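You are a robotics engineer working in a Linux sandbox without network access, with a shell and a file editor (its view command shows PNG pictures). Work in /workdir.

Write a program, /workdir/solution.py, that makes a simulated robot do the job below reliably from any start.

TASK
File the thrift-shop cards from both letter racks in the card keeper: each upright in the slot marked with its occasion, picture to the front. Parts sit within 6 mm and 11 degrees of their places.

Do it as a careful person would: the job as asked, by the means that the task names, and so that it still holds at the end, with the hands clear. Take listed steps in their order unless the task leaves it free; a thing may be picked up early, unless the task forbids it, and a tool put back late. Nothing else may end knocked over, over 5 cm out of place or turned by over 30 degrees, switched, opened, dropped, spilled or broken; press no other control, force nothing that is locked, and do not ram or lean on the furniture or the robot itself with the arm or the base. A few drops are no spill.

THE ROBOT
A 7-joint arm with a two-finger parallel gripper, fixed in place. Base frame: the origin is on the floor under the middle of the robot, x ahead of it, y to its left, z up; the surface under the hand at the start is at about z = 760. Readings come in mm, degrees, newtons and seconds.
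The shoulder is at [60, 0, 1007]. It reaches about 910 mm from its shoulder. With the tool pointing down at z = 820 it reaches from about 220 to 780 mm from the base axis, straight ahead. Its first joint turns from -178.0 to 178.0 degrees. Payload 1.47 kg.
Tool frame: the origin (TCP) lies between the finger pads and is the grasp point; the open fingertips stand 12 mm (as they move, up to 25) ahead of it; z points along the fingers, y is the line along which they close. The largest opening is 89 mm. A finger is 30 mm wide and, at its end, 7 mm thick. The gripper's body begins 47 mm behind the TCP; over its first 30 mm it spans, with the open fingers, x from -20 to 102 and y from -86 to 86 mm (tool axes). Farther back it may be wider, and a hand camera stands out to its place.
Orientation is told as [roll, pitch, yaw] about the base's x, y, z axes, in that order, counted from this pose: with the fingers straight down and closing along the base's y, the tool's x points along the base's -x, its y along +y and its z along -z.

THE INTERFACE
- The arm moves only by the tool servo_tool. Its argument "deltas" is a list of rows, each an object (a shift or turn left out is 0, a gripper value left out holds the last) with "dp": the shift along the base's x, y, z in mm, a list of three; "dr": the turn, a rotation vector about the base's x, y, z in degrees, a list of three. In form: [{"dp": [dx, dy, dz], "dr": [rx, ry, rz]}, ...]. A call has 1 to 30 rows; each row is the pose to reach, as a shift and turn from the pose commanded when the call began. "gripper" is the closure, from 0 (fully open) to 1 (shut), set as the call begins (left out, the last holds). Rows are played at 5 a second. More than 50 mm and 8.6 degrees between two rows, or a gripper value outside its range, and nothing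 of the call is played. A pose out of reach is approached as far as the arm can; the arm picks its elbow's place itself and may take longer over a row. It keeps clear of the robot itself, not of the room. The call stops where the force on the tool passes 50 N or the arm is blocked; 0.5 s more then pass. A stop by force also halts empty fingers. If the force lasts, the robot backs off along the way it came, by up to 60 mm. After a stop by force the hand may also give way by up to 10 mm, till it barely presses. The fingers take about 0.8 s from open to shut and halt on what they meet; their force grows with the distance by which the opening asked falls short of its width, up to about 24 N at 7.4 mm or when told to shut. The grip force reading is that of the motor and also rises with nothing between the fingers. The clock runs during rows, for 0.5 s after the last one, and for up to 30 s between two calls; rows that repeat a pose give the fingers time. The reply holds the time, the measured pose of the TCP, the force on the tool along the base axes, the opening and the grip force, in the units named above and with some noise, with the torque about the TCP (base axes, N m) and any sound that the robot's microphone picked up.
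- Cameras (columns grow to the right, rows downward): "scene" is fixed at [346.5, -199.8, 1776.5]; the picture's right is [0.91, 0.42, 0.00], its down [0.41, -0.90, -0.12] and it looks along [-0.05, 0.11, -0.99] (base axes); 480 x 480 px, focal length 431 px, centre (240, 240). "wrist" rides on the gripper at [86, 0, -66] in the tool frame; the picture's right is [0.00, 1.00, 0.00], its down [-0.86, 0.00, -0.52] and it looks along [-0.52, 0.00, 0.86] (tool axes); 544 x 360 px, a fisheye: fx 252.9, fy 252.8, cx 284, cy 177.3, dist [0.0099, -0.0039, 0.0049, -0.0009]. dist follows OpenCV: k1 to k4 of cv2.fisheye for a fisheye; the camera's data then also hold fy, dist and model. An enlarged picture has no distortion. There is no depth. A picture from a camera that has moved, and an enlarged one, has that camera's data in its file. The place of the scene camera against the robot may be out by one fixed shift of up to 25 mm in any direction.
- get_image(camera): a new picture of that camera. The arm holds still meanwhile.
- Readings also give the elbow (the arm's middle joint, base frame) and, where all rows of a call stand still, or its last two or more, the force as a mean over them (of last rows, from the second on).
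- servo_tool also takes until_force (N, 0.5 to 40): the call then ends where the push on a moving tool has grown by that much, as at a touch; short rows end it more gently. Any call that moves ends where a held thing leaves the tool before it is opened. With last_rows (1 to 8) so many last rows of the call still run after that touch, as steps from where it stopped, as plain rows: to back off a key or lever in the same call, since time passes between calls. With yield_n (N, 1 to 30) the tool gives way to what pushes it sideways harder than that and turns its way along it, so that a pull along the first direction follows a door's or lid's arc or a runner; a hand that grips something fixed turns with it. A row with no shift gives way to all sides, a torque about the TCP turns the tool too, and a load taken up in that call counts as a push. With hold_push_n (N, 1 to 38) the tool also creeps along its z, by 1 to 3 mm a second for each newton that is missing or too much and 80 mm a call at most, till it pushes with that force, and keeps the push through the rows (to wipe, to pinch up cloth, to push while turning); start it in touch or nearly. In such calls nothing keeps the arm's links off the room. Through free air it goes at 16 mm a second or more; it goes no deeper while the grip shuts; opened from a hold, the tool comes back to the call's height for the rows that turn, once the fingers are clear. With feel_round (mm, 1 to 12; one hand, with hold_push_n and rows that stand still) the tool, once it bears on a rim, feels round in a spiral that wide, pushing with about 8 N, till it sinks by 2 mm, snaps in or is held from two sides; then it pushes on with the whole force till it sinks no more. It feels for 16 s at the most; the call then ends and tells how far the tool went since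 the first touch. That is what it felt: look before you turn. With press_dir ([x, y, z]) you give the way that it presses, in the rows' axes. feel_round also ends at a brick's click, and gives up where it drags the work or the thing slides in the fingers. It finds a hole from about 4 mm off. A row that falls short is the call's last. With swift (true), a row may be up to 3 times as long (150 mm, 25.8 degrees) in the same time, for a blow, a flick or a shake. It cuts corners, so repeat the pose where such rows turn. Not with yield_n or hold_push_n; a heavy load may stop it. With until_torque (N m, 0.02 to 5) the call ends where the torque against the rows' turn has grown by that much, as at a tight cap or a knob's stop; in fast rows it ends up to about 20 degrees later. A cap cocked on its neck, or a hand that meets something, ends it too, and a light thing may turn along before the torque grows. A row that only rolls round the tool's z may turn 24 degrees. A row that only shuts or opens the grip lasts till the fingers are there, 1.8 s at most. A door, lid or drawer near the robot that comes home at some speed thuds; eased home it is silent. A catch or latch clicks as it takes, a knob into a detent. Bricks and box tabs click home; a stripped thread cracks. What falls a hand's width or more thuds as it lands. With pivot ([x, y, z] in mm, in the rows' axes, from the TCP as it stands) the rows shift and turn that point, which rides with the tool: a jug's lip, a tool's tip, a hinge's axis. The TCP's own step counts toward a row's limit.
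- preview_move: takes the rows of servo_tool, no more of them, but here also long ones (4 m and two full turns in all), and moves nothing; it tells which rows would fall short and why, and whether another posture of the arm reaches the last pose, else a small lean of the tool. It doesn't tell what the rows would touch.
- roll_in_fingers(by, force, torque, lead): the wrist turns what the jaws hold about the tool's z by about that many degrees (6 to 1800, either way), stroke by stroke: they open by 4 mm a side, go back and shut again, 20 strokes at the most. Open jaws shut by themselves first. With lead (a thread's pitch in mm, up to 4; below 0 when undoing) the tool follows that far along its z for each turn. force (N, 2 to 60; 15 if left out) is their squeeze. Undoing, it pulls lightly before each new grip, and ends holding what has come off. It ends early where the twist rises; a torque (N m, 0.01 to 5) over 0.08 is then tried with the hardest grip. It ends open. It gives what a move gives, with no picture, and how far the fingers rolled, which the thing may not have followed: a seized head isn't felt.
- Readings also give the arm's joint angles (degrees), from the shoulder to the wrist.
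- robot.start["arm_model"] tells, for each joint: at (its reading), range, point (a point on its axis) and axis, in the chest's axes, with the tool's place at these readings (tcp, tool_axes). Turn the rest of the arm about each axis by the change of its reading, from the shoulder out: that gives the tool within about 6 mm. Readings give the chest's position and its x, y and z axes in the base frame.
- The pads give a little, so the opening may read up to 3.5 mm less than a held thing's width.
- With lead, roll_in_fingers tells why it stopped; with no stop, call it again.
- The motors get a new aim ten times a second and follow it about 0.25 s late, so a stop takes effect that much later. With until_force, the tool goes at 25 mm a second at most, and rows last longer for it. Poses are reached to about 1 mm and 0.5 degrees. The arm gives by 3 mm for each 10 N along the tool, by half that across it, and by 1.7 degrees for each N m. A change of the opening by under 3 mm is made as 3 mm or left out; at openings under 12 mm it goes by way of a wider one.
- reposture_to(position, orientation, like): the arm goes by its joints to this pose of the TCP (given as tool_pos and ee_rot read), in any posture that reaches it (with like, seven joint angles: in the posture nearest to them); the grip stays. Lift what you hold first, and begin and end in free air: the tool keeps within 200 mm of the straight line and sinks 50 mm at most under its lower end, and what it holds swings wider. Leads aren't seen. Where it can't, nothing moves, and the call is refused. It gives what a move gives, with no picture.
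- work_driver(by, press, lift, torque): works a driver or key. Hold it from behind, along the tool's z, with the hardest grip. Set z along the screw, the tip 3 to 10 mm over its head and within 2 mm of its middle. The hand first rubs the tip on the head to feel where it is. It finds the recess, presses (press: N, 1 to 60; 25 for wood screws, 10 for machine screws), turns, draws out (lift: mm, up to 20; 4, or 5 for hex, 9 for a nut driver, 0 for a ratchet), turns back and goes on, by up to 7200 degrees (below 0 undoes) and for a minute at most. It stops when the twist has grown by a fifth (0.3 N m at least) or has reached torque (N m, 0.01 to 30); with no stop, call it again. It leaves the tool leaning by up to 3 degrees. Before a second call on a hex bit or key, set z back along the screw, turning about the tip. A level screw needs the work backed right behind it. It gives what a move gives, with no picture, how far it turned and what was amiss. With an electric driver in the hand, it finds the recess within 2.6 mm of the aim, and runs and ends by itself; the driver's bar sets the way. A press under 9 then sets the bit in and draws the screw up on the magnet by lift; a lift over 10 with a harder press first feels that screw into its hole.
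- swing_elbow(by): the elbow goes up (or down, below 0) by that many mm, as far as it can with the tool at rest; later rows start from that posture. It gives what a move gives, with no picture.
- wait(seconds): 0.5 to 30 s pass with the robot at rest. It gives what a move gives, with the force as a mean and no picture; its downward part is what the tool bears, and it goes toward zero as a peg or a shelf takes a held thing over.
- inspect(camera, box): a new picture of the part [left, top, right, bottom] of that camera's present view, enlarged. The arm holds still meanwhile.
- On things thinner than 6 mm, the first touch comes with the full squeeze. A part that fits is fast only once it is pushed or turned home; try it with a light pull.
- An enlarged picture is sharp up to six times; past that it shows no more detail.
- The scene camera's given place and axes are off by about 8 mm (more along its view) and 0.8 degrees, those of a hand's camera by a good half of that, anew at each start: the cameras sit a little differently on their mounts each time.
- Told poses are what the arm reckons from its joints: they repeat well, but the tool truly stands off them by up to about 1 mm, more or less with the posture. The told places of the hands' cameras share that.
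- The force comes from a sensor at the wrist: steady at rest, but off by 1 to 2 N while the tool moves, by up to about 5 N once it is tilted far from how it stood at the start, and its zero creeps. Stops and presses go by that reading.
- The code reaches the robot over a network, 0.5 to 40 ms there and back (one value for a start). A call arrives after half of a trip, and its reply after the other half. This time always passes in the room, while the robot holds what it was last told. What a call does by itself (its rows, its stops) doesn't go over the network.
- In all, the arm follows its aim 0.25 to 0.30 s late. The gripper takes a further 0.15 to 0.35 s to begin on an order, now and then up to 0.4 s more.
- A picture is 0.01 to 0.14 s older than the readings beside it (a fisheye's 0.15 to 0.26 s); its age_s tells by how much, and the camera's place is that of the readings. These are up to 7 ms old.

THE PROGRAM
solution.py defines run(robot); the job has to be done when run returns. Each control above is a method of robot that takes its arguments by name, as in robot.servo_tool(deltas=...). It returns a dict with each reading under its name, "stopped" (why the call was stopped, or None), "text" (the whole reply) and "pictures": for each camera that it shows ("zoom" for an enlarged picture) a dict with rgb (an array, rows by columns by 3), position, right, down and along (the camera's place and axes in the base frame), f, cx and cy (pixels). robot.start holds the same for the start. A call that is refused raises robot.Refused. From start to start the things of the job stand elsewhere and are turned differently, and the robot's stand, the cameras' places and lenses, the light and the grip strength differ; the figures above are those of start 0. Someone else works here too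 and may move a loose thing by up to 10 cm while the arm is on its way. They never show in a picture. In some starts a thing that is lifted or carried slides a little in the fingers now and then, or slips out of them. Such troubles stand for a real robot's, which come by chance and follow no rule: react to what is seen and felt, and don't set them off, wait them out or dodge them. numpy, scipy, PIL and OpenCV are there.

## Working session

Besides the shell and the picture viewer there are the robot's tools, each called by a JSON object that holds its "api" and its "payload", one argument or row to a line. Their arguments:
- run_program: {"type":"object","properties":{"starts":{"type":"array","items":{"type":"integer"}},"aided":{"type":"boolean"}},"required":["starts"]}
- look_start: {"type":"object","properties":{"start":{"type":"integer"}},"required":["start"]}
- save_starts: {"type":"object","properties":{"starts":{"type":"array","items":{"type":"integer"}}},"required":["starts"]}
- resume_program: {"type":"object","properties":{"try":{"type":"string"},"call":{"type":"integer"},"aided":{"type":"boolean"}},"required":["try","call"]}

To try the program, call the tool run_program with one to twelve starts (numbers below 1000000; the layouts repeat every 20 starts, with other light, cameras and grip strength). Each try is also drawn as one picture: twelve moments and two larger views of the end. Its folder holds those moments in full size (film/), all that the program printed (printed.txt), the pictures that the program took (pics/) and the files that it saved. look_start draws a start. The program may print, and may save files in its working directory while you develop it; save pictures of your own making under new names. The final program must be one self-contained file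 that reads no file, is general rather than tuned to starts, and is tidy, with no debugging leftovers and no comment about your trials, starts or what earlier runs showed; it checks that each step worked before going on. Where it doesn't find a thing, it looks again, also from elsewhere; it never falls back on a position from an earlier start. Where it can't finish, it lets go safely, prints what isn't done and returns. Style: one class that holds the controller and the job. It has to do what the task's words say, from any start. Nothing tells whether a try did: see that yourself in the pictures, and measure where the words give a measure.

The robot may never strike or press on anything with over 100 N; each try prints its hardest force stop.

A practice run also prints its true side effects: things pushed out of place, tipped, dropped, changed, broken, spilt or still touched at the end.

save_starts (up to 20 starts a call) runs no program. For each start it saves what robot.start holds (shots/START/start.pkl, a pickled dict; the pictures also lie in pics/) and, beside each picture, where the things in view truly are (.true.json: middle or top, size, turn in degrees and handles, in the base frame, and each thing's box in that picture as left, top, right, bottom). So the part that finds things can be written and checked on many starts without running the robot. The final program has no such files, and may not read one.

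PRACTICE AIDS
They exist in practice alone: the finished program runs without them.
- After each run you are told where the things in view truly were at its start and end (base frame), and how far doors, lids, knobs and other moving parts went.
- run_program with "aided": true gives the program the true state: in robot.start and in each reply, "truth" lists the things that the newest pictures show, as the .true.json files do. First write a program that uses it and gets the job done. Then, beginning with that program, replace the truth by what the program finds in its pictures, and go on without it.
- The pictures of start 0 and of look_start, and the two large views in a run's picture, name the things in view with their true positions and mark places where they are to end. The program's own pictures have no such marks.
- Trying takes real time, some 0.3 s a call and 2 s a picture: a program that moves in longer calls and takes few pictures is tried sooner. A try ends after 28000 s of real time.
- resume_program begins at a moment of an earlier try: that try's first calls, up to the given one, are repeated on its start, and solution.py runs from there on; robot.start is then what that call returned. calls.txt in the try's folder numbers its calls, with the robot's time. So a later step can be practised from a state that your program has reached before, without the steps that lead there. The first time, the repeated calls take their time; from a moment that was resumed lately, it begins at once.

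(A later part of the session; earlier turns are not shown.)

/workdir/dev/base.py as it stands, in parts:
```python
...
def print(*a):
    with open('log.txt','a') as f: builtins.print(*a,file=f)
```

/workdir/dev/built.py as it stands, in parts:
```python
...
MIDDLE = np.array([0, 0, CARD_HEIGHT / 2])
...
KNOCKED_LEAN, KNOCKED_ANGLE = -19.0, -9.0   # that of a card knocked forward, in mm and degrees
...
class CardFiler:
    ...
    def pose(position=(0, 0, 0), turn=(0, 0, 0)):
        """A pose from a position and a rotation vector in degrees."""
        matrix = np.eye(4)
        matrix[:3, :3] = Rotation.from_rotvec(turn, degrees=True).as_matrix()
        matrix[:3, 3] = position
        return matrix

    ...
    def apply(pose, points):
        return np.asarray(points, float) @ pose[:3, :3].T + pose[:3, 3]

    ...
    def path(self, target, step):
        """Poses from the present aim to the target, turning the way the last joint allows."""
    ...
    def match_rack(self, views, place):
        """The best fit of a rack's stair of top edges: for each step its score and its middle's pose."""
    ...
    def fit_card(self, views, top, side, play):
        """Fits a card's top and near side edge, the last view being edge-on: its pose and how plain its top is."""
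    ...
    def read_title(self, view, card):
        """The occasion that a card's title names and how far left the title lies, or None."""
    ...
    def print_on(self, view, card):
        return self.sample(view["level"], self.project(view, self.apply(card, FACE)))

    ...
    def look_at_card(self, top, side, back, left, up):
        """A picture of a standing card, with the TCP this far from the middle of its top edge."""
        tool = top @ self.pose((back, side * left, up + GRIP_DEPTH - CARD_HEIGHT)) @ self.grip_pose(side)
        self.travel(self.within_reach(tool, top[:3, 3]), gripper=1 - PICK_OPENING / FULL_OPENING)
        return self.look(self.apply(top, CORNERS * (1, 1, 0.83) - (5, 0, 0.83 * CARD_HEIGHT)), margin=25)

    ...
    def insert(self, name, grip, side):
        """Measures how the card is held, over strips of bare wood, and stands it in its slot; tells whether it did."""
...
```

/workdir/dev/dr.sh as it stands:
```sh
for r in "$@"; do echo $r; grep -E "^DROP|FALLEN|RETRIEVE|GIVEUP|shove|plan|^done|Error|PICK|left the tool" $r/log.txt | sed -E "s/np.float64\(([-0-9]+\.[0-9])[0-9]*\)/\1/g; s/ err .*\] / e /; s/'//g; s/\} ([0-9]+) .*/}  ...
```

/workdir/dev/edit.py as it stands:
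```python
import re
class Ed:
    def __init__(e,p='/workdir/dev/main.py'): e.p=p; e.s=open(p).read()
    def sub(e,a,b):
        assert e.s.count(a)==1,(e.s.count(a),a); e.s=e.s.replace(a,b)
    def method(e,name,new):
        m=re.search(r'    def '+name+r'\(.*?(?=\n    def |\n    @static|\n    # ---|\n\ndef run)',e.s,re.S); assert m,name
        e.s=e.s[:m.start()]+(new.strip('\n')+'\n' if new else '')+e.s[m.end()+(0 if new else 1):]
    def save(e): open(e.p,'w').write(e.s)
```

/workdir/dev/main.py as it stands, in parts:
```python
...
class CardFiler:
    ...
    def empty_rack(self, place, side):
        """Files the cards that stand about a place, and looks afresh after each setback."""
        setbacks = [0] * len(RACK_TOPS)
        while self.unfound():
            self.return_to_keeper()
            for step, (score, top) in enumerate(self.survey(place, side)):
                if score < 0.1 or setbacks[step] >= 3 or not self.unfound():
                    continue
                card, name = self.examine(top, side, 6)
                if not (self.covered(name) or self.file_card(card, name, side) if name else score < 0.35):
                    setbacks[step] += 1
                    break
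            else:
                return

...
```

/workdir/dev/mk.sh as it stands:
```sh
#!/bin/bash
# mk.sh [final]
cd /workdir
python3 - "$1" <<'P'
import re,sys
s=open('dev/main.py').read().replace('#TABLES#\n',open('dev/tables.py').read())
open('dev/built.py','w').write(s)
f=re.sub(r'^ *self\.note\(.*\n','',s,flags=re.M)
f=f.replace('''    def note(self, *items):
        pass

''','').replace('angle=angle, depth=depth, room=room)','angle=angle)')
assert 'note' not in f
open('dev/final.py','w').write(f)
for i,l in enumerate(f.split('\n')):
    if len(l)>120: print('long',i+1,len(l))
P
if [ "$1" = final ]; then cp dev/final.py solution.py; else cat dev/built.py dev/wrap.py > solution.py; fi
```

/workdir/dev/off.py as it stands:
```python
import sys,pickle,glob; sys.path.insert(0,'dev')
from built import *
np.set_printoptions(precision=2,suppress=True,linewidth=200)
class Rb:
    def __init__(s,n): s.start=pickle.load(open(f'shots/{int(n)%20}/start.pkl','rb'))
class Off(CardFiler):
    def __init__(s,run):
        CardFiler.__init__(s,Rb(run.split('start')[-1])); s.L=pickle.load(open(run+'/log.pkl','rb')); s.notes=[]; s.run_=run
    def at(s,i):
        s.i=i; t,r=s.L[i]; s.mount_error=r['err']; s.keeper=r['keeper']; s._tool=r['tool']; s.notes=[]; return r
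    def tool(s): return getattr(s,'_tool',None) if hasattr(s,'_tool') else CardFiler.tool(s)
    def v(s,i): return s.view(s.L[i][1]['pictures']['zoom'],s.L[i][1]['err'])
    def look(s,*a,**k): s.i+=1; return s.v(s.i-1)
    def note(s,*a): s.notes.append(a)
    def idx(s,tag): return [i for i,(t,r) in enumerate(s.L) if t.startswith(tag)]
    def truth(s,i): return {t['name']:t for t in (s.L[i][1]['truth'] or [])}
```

```bash
cd /workdir; bash dev/dr.sh runs/035_* | cut -c1-140 | grep -v "^ plan\|^ FALLEN"; cat runs/035_start255/log.txt | tail -22 | cut -c1-200
```

```text
runs/035_start223
DROP 0 wedding leg 1 7 9 time 67.6
RETRIEVE wedding True 292.0
DROP 1 good luck leg 2 0 1 time 463.9
RETRIEVE good luck True 567.0
DROP 2 birthday leg 3 1 2 time 732.8
RETRIEVE birthday True 975.2
done 3 1137.1
runs/035_start230
DROP 0 wedding leg 3 0 2 time 94.0
RETRIEVE wedding True 323.2
DROP 1 good luck leg 1 2 8 time 498.1
RETRIEVE good luck True 718.5
DROP 2 birthday leg 1 3 8 time 881.7
RETRIEVE birthday True 1147.6
done 3 1313.3
runs/035_start241
DROP 0 halloween leg 3 1 2 time 75.0
RETRIEVE halloween True 306.9
DROP 1 thank-you leg 2 0 1 time 481.0
RETRIEVE thank-you True 999.2
DROP 2 new home leg 1 2 8 time 1164.9
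 PICK failed 1241.3
RETRIEVE new home True 1462.2
done 3 1625.9
runs/035_start242
DROP 0 wedding leg 1 8 9 time 70.6
RETRIEVE wedding True 313.5
DROP 1 good luck leg 0 1 4 time 484.9
RETRIEVE good luck True 704.7
DROP 2 easter leg 0 0 3 time 868.8
RETRIEVE easter False 1060.6
DROP 2 birthday leg 3 0 2 time 1266.6
RETRIEVE birthday True 1386.7
done 3 1541.8
runs/035_start245
DROP 0 halloween leg 2 0 1 time 68.8
RETRIEVE halloween True 357.1
DROP 1 thank-you leg 1 0 8 time 530.5
RETRIEVE thank-you True 644.8
DROP 2 new home leg 1 6 8 time 807.9
 PICK failed 899.8
RETRIEVE new home True 1103.4
done 3 1271.2
runs/035_start247
DROP 0 wedding leg 1 7 8 time 69.7
RETRIEVE wedding True 609.4
DROP 1 good luck leg 1 3 8 time 786.6
 shove [ 14.42 -13.85 0. ] [ True]
RETRIEVE good luck True 1092.4
DROP 2 birthday leg 1 2 8 time 1255.2
 PICK failed 1342.7
RETRIEVE birthday True 1548.6
done 3 1717.8
runs/035_start249
DROP 0 wedding leg 1 1 9 time 72.7
RETRIEVE wedding True 183.3
DROP 1 good luck leg 3 2 3 time 356.4
RETRIEVE good luck True 672.5
DROP 2 birthday leg 0 3 4 time 828.8
RETRIEVE birthday True 947.5
done 3 1109.5
runs/035_start252
DROP 0 halloween leg 3 1 2 time 77.9
RETRIEVE halloween True 309.5
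DROP 1 thank-you leg 2 0 1 time 488.2
RETRIEVE thank-you True 599.7
DROP 2 new home leg 1 1 8 time 763.6
RETRIEVE new home True 1306.5
done 3 1472.7
runs/035_start255
DROP 0 wedding leg 3 1 2 time 70.0
RETRIEVE wedding False 122.6
GIVEUP wedding
done 0 124.5
runs/035_start259
DROP 0 wedding leg 1 6 8 time 69.1
 shove [25.14 24.35 -0. ] [ True]
 STOP 309.0 [528.3, 383.7, 949.1] {until_force: 3} LOST
RETRIEVE wedding True 519.1
DROP 1 good luck leg 1 6 8 time 699.8
 shove [14.72 13.53 -0. ] [ True]
 STOP 891.4 [461.9, 451.5, 924.5] {until_force: 2.5} LOST
RETRIEVE good luck True 1389.9
DROP 2 birthday leg 3 1 2 time 1554.2
RETRIEVE birthday True 1662.4
done 3 1827.1
card wedding  err [0.22 0.01 0.1 ] 0.4
    grip 0 0 0
DROP 0 wedding leg 3 1 2 time 70.0
    fit [-11.8  -0.8   1.   -6.4] [0.23 0.5  0.43 0.4 ]
    title wedding [0.41 0.28 0.5 ]
card None
  FILED wedding False [-5.   1.5] 6 [768.0, 894.0] bias None
find_fallen wedding 80.6 [ 476.38   63.17 1105.2 ]
    fallen [470.47  64.59 833.12] [0.32] [0.35]
    fallen [468.68  44.89 836.25] [0.3] [-0.16]
    fallen [468.04  45.68 847.26] [0.28] [0.05]
    fallen [410.9   67.62 801.21] [0.27] [0.04]
    fallen [417.42 -45.93 790.59] [0.42] [-0.07]
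    fallen [470.66  64.41 831.62] [0.26] [0.66]
  FALLEN wedding true [39.13 53.29 38.5 ] 6 err [0.73 0.41 0.54] 6.6
    fit [-11.5  -0.8   1.   -6.6] [0.36 0.49 0.4  0.4 ]
    title wedding [0.46 0.28 0.5 ]
card None
  FILED wedding False [-5.   1.5] 6 [768.0, 894.0] bias None
RETRIEVE wedding False 122.6
GIVEUP wedding
done 0 124.5
```

```bash
cd /workdir; cat > dev/t55.py <<'EOF'
import sys; sys.path.insert(0,'dev')
from off import *
f=Off('runs/035_start255')
I=f.idx('look_at_card'); print(I)
ims=[cv2.resize(f.v(i)['rgb'][...,::-1].astype(np.uint8),(500,450)) for i in (I[0],I[2],I[4])]
cv2.imwrite('pics/m.png',np.hstack(ims))
EOF
python3 dev/t55.py; sed -n '/DROP 1/,/DROP 2 birthday/p' runs/035_start242/log.txt | grep -v "fallen \[" | cut -c1-160 | tail -50
```

```text
[13, 14, 15, 16, 30, 31]
    fit [ 5.3 -6.  -0.   1.8] [0.69 0.3  0.74 0.27]
    title good luck [0.93 0.45 3.25]
card good luck  err [-0.68 -0.46  0.73] -0.0
    lean [5.3]
  FILED good luck True [ 2.68 -3.36] 2 [768.0, 895.0] bias None
RETRIEVE good luck True 704.7
  TIPBACK 708.5
  TIPBACK 728.8
  TIPBACK 740.7
  TIPBACK 752.8
  TIPBACK 764.9
  TIPBACK 777.0
  TIPBACK 789.1
  TIPBACK 809.1
  TIPBACK 821.2
    rack [0.02 0.02 0.06 0.61 0.52 0.02] [547.7  186.22 892.22  52.97]
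    fit [ 0.3 -1.6  0.2  3.6] [0.79 0.46 0.68 0.55]
    title easter [0.87 0.33 0.  ]
card easter  err [-0.68 -0.48 -0.2 ] 0.2
    grip 0 0 0
DROP 2 easter leg 0 0 3 time 868.8
    fit [-9.3  3.6 -0.1  3. ] [-0.07  0.04  0.44  0.38]
    title halloween [  0.27   0.25 -10.  ]
card None
  FILED easter False [  45.3  -207.72] 2 [784.0, 911.0] bias None
find_fallen easter 880.5 [ 598.99  251.51 1066.63]
  FALLEN easter true [ -28.91 -259.23   54.48] 2 err None None
find_fallen easter 942.0 [438.02 451.31 792.52]
  FALLEN easter true [ -28.91 -259.23   54.48] 2 err None None
find_fallen easter 1001.6 [598.99 251.51 783.45]
  FALLEN easter true [ -28.91 -259.23   54.48] 2 err None None
RETRIEVE easter False 1060.6
  TIPBACK 1066.2
  TIPBACK 1085.5
  TIPBACK 1097.4
  TIPBACK 1110.7
  TIPBACK 1122.8
  TIPBACK 1134.9
  TIPBACK 1147.0
  TIPBACK 1166.8
  TIPBACK 1178.9
  TIPBACK 1191.0
  TIPBACK 1203.1
  TIPBACK 1215.2
    rack [0.01 0.03 0.61 0.01 0.48 0.02] [550.91 188.81 892.22  52.97]
    fit [ 0.6 -0.4 -0.2  6.4] [0.8  0.48 0.7  0.82]
    title birthday [ 0.84  0.4  -0.5 ]
card birthday  err [-0.89 -0.47  0.01] -0.2
    grip 0 0 0
DROP 2 birthday leg 3 0 2 time 1266.6
```

View /workdir/pics/m.png

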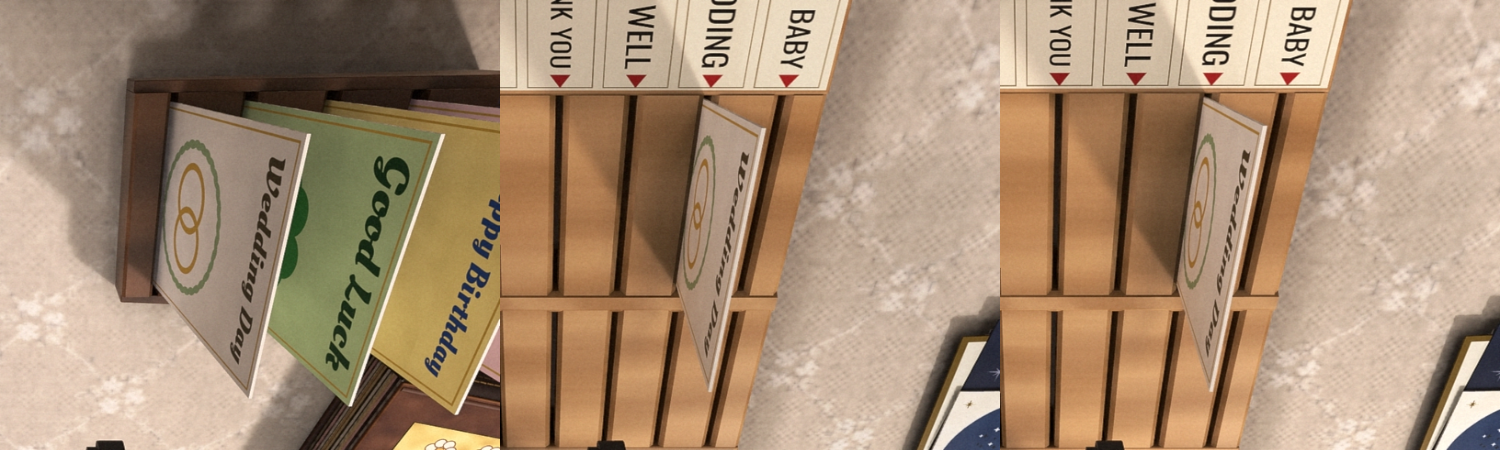

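```bash
cd /workdir; cat dev/watch.py; python3 dev/watch.py runs/035_start242 | grep -i "birthday" | cut -c1-220 | head -20
```

```text
import pickle,sys,numpy as np
run=sys.argv[1]; L=pickle.load(open(run+'/log.pkl','rb')); last={}
for i,(tag,r) in enumerate(L):
    for t in r['truth'] or []:
        if 'small' in t['name'] or 'rack' in t['name'] or 'keeper' in t['name']:
            v=np.r_[t['centre'],t.get('tilt',0),t.get('yaw',0)]
            d=abs(v-last.setdefault(t['name'],v)).max()
            if 1.5<d and ('small' not in t['name'] or d<40): print(i,tag,'|',t['name'],last[t['name']],'->',v)
            if d>1.5: last[t['name']]=v
70 check_keeper good luck | small birthday card [583. 228. 841.   6. -35.] -> [584. 232. 841.   6. -37.]
184 check_keeper birthday | small birthday card [386. 487. 842.  17. -45.] -> [369. 461. 831.   1. -45.]
188 check_keeper birthday | small get-well card [619. 278. 853.   4. -37.] -> [620. 280. 853.   6. -37.]
```

```bash
cd /workdir; cat > dev/t56.py <<'EOF'
import sys; sys.path.insert(0,'dev')
from off import *
f=Off('runs/035_start242')
I=f.idx('survey'); print(I)
for i in I:
    T=f.truth(i); print(i,[(k[6:-5],t['centre'],t['tilt']) for k,t in T.items() if k[6:-5] in('birthday','easter','get-well')])
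J=I[9:12]
ims=[cv2.resize(f.v(i)['rgb'][...,::-1].astype(np.uint8),(500,450)) for i in J]
cv2.imwrite('pics/m.png',np.hstack(ims))
EOF
python3 dev/t56.py; grep -n "rack \[" runs/035_start242/log.txt
```

```text
[6, 7, 8, 10, 11, 12, 50, 51, 52, 88, 89, 90, 164, 165, 166, 189, 190, 191]
6 [('birthday', [583.0, 228.0, 841.0], 6), ('easter', [600.0, 253.0, 847.0], 6), ('get-well', [617.0, 277.0, 853.0], 6)]
7 [('birthday', [583.0, 228.0, 841.0], 6), ('easter', [600.0, 253.0, 847.0], 6), ('get-well', [617.0, 277.0, 853.0], 6)]
8 [('birthday', [583.0, 228.0, 841.0], 6), ('easter', [600.0, 253.0, 847.0], 6), ('get-well', [617.0, 277.0, 853.0], 6)]
10 [('birthday', [583.0, 228.0, 841.0], 6), ('easter', [600.0, 253.0, 847.0], 6), ('get-well', [617.0, 277.0, 853.0], 6)]
11 [('birthday', [583.0, 228.0, 841.0], 6), ('easter', [600.0, 253.0, 847.0], 6), ('get-well', [617.0, 277.0, 853.0], 6)]
12 [('birthday', [583.0, 228.0, 841.0], 6), ('easter', [600.0, 253.0, 847.0], 6), ('get-well', [617.0, 277.0, 853.0], 6)]
50 [('birthday', [583.0, 228.0, 841.0], 6), ('easter', [600.0, 253.0, 847.0], 6), ('get-well', [617.0, 277.0, 853.0], 6)]
51 [('birthday', [583.0, 228.0, 841.0], 6), ('easter', [600.0, 253.0, 847.0], 6), ('get-well', [617.0, 277.0, 853.0], 6)]
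52 [('birthday', [583.0, 228.0, 841.0], 6), ('easter', [600.0, 253.0, 847.0], 6), ('get-well', [617.0, 277.0, 853.0], 6)]
88 [('birthday', [584.0, 232.0, 841.0], 6), ('easter', [601.0, 255.0, 847.0], 4), ('get-well', [619.0, 278.0, 853.0], 4)]
89 [('birthday', [584.0, 232.0, 841.0], 6), ('easter', [601.0, 255.0, 847.0], 4), ('get-well', [619.0, 278.0, 853.0], 4)]
90 [('birthday', [584.0, 232.0, 841.0], 6), ('easter', [601.0, 255.0, 847.0], 4), ('get-well', [619.0, 278.0, 853.0], 4)]
164 [('birthday', [584.0, 232.0, 841.0], 6), ('easter', [604.0, 252.0, 847.0], 4), ('get-well', [620.0, 279.0, 853.0], 5)]
165 [('birthday', [584.0, 232.0, 841.0], 6), ('easter', [604.0, 252.0, 847.0], 4), ('get-well', [620.0, 279.0, 853.0], 5)]
166 [('birthday', [584.0, 232.0, 841.0], 6), ('easter', [604.0, 252.0, 847.0], 4), ('get-well', [620.0, 279.0, 853.0], 5)]
189 [('birthday', [369.0, 461.0, 831.0], 1), ('easter', [604.0, 252.0, 847.0], 4), ('get-well', [620.0, 280.0, 853.0], 6)]
190 [('birthday', [369.0, 461.0, 831.0], 1), ('easter', [604.0, 252.0, 847.0], 4), ('get-well', [620.0, 280.0, 853.0], 6)]
191 [('birthday', [369.0, 461.0, 831.0], 1), ('easter', [604.0, 252.0, 847.0], 4), ('get-well', [620.0, 280.0, 853.0], 6)]
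3:    rack [0.59 0.47 0.65 0.62 0.56 0.22] [206.57 595.84 892.22  32.97]
4:    rack [0.39 0.54 0.56 0.64 0.46 0.01] [549.69 184.98 892.22  54.97]
51:    rack [0.01 0.55 0.59 0.64 0.48 0.02] [550.51 184.4  892.22  54.97]
96:    rack [0.02 0.02 0.06 0.61 0.52 0.02] [547.7  186.22 892.22  52.97]
149:    rack [0.01 0.03 0.61 0.01 0.48 0.02] [550.91 188.81 892.22  52.97]
184:    rack [0.02 0.02 0.08 0.57 0.02 0.02] [550.89 183.81 892.22  52.97]
```

View /workdir/pics/m.png

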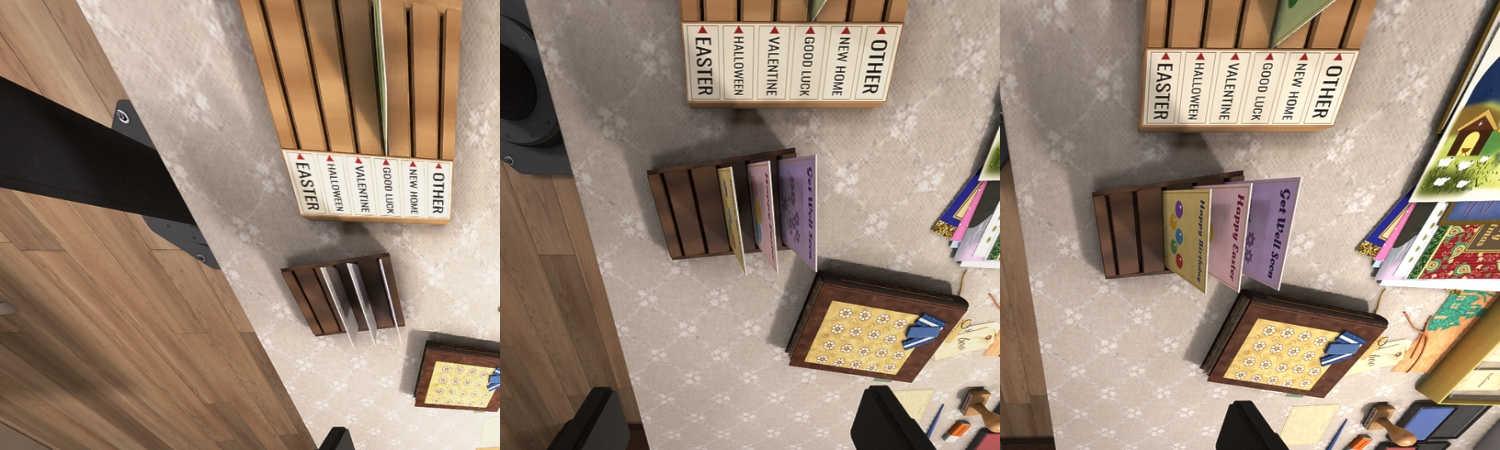

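```bash
cd /workdir/dev; cat > e31.py <<'EOF'
from edit import Ed
e=Ed()
e.sub('''                best = (total[row, column], [(score, level @ middle @ self.pose((back, 0, 0)))
                                             for score, level, back in zip(maps[:, row, column], levels, backs)])
''','''                scores = maps[:, max(row - RACK_PLAY, 0):row + RACK_PLAY + 1, column].max(1)
                best = (total[row, column], [(score, level @ middle @ self.pose((back, 0, 0)))
                                             for score, level, back in zip(scores, levels, backs)])
''')
e.sub('''KNOCKED_LEAN, KNOCKED''','''RACK_PLAY = 6                            # how far it may stand off that
KNOCKED_LEAN, KNOCKED''')
e.sub('''that of a card knocked forward, in mm and degrees''','''the lean of a card knocked forward, in mm and degrees''')
e.sub('self.examine(top, side, 6)','self.examine(top, side, RACK_PLAY + 1)')
e.method('examine','''
    def examine(self, top, side, play):
        """Looks at a standing card from the front and from above: its pose and its occasion, or None for both."""
        for ahead in (70, 105):
            views = [self.look_at_card(top, side, -ahead, -25, 95), self.look_at_card(top, side, 0, 0, 60)]
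            card, score = self.fit_card(views, top, side, play)
            if score < 0.2:
                break
            title = self.read_title(views[0], card)
            if title:
                name, left = title
                card = card @ self.pose((0, left, 0))
                self.faces.setdefault(name, self.print_on(views[0], card))
                return card, name
            top, play = top @ self.pose((self.apply(np.linalg.inv(top) @ card, 2 * MIDDLE)[0], 0, 0)), 4
        return None, None
''')
e.save()
EOF
python3 e31.py; cd ..; bash dev/mk.sh; cat > dev/t57.py <<'EOF'
import sys; sys.path.insert(0,'dev')
from off import *
for run in sys.argv[1:]:
    f=Off(run); I=f.idx('survey')
    for k in range(0,len(I),3):
        r=f.at(I[k]); steps=f.match_rack([f.v(i) for i in I[k:k+3]],r['args']['level'])
        T=f.truth(I[k]); C=np.array([t['centre'] for n,t in T.items() if n.startswith('small')])
        there=[int(np.linalg.norm(C-f.apply(top,(-6,0,-63.5)),axis=1).min()<10) for _,top in steps]
        print(run[-3:],np.array([s for s,_ in steps]),there,flush=True)
EOF
python3 dev/t57.py runs/035_start{242,241,230,252,259}
```

```text
242 [0.59 0.47 0.65 0.62 0.56 0.22] [1, 1, 1, 1, 1, 1]
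242 [0.39 0.54 0.56 0.64 0.46 0.04] [1, 1, 1, 1, 1, 0]
242 [0.03 0.55 0.59 0.64 0.48 0.04] [0, 1, 1, 1, 1, 0]
242 [0.02 0.03 0.6  0.61 0.52 0.03] [0, 0, 1, 1, 1, 0]
242 [0.03 0.09 0.61 0.56 0.48 0.03] [0, 0, 1, 1, 1, 0]
242 [0.02 0.02 0.08 0.57 0.44 0.03] [0, 0, 0, 1, 1, 0]
241 [0.48 0.61 0.63 0.59 0.4  0.03] [1, 1, 1, 1, 1, 0]
241 [0.49 0.47 0.7  0.73 0.64 0.35] [1, 1, 1, 1, 1, 1]
241 [0.03 0.47 0.71 0.73 0.66 0.36] [0, 1, 1, 1, 1, 1]
241 [0.03 0.06 0.71 0.74 0.64 0.35] [0, 0, 1, 1, 1, 1]
241 [0.04 0.04 0.07 0.72 0.65 0.34] [0, 0, 0, 1, 1, 1]
230 [0.44 0.38 0.65 0.67 0.6  0.43] [1, 1, 1, 1, 1, 1]
230 [0.42 0.53 0.57 0.57 0.49 0.03] [1, 1, 1, 1, 1, 0]
230 [0.03 0.55 0.57 0.65 0.47 0.03] [0, 1, 1, 1, 1, 0]
230 [0.04 0.07 0.61 0.64 0.54 0.04] [0, 0, 1, 1, 1, 0]
230 [0.05 0.05 0.1  0.66 0.48 0.02] [0, 0, 0, 1, 1, 0]
252 [0.44 0.54 0.64 0.53 0.46 0.03] [1, 1, 1, 1, 1, 0]
252 [0.59 0.5  0.73 0.73 0.65 0.39] [1, 1, 1, 1, 1, 1]
252 [0.03 0.44 0.68 0.74 0.64 0.39] [0, 1, 1, 1, 1, 1]
252 [0.03 0.05 0.68 0.73 0.65 0.37] [0, 0, 1, 1, 1, 1]
252 [0.02 0.02 0.09 0.73 0.65 0.35] [0, 0, 0, 1, 1, 1]
259 [0.44 0.54 0.62 0.68 0.62 0.35] [1, 1, 1, 1, 1, 1]
259 [0.5  0.59 0.68 0.61 0.33 0.04] [1, 1, 1, 1, 1, 0]
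259 [0.05 0.6  0.69 0.64 0.34 0.03] [0, 1, 1, 1, 1, 0]
259 [0.04 0.04 0.69 0.59 0.34 0.03] [0, 0, 1, 1, 1, 0]
259 [0.03 0.04 0.06 0.56 0.34 0.03] [0, 0, 0, 1, 1, 0]
```

```bash
cd /workdir; sed -i 's/if score < 0.1 or setbacks/if score < 0.12 or setbacks/' dev/main.py; bash dev/mk.sh; cat dev/sum.py
```

```text
import re,sys,numpy as np
for run in sys.argv[1:]:
    T=open(run+'/log.txt').read()
    F=np.array([[float(m[1]),float(m[2])] for m in re.finditer(r'FILED .* True \[\s*(\S+)\s+(\S+)\s*\]',T)]).reshape(-1,2)
    H=[round(float(m[1])) for m in re.finditer(r'hold \[\s*(\S+)',T) if float(m[1])>1.5]
    lost=[m[1] for m in re.finditer(r'STOP (\S+ \[.*?\]).*left the tool',T)]
    print(run[5:],T.strip().split('\n')[-1],'off',np.abs(F).max(0) if len(F) else '','slides',H,'lost',lost,'retries',len(re.findall(r'depth \[(1[2-9]|[2-9]\d)',T)),'surveys',T.count('rack ['),'none',T.count('card None'),'blocked',T.count('blocked'),'WRONG'*T.count('WRONG'),'grips',set(re.findall(r'grip (\d+ \d+)',T))-{'0 0'} or '','Traceback'*T.count('Traceback'))
```

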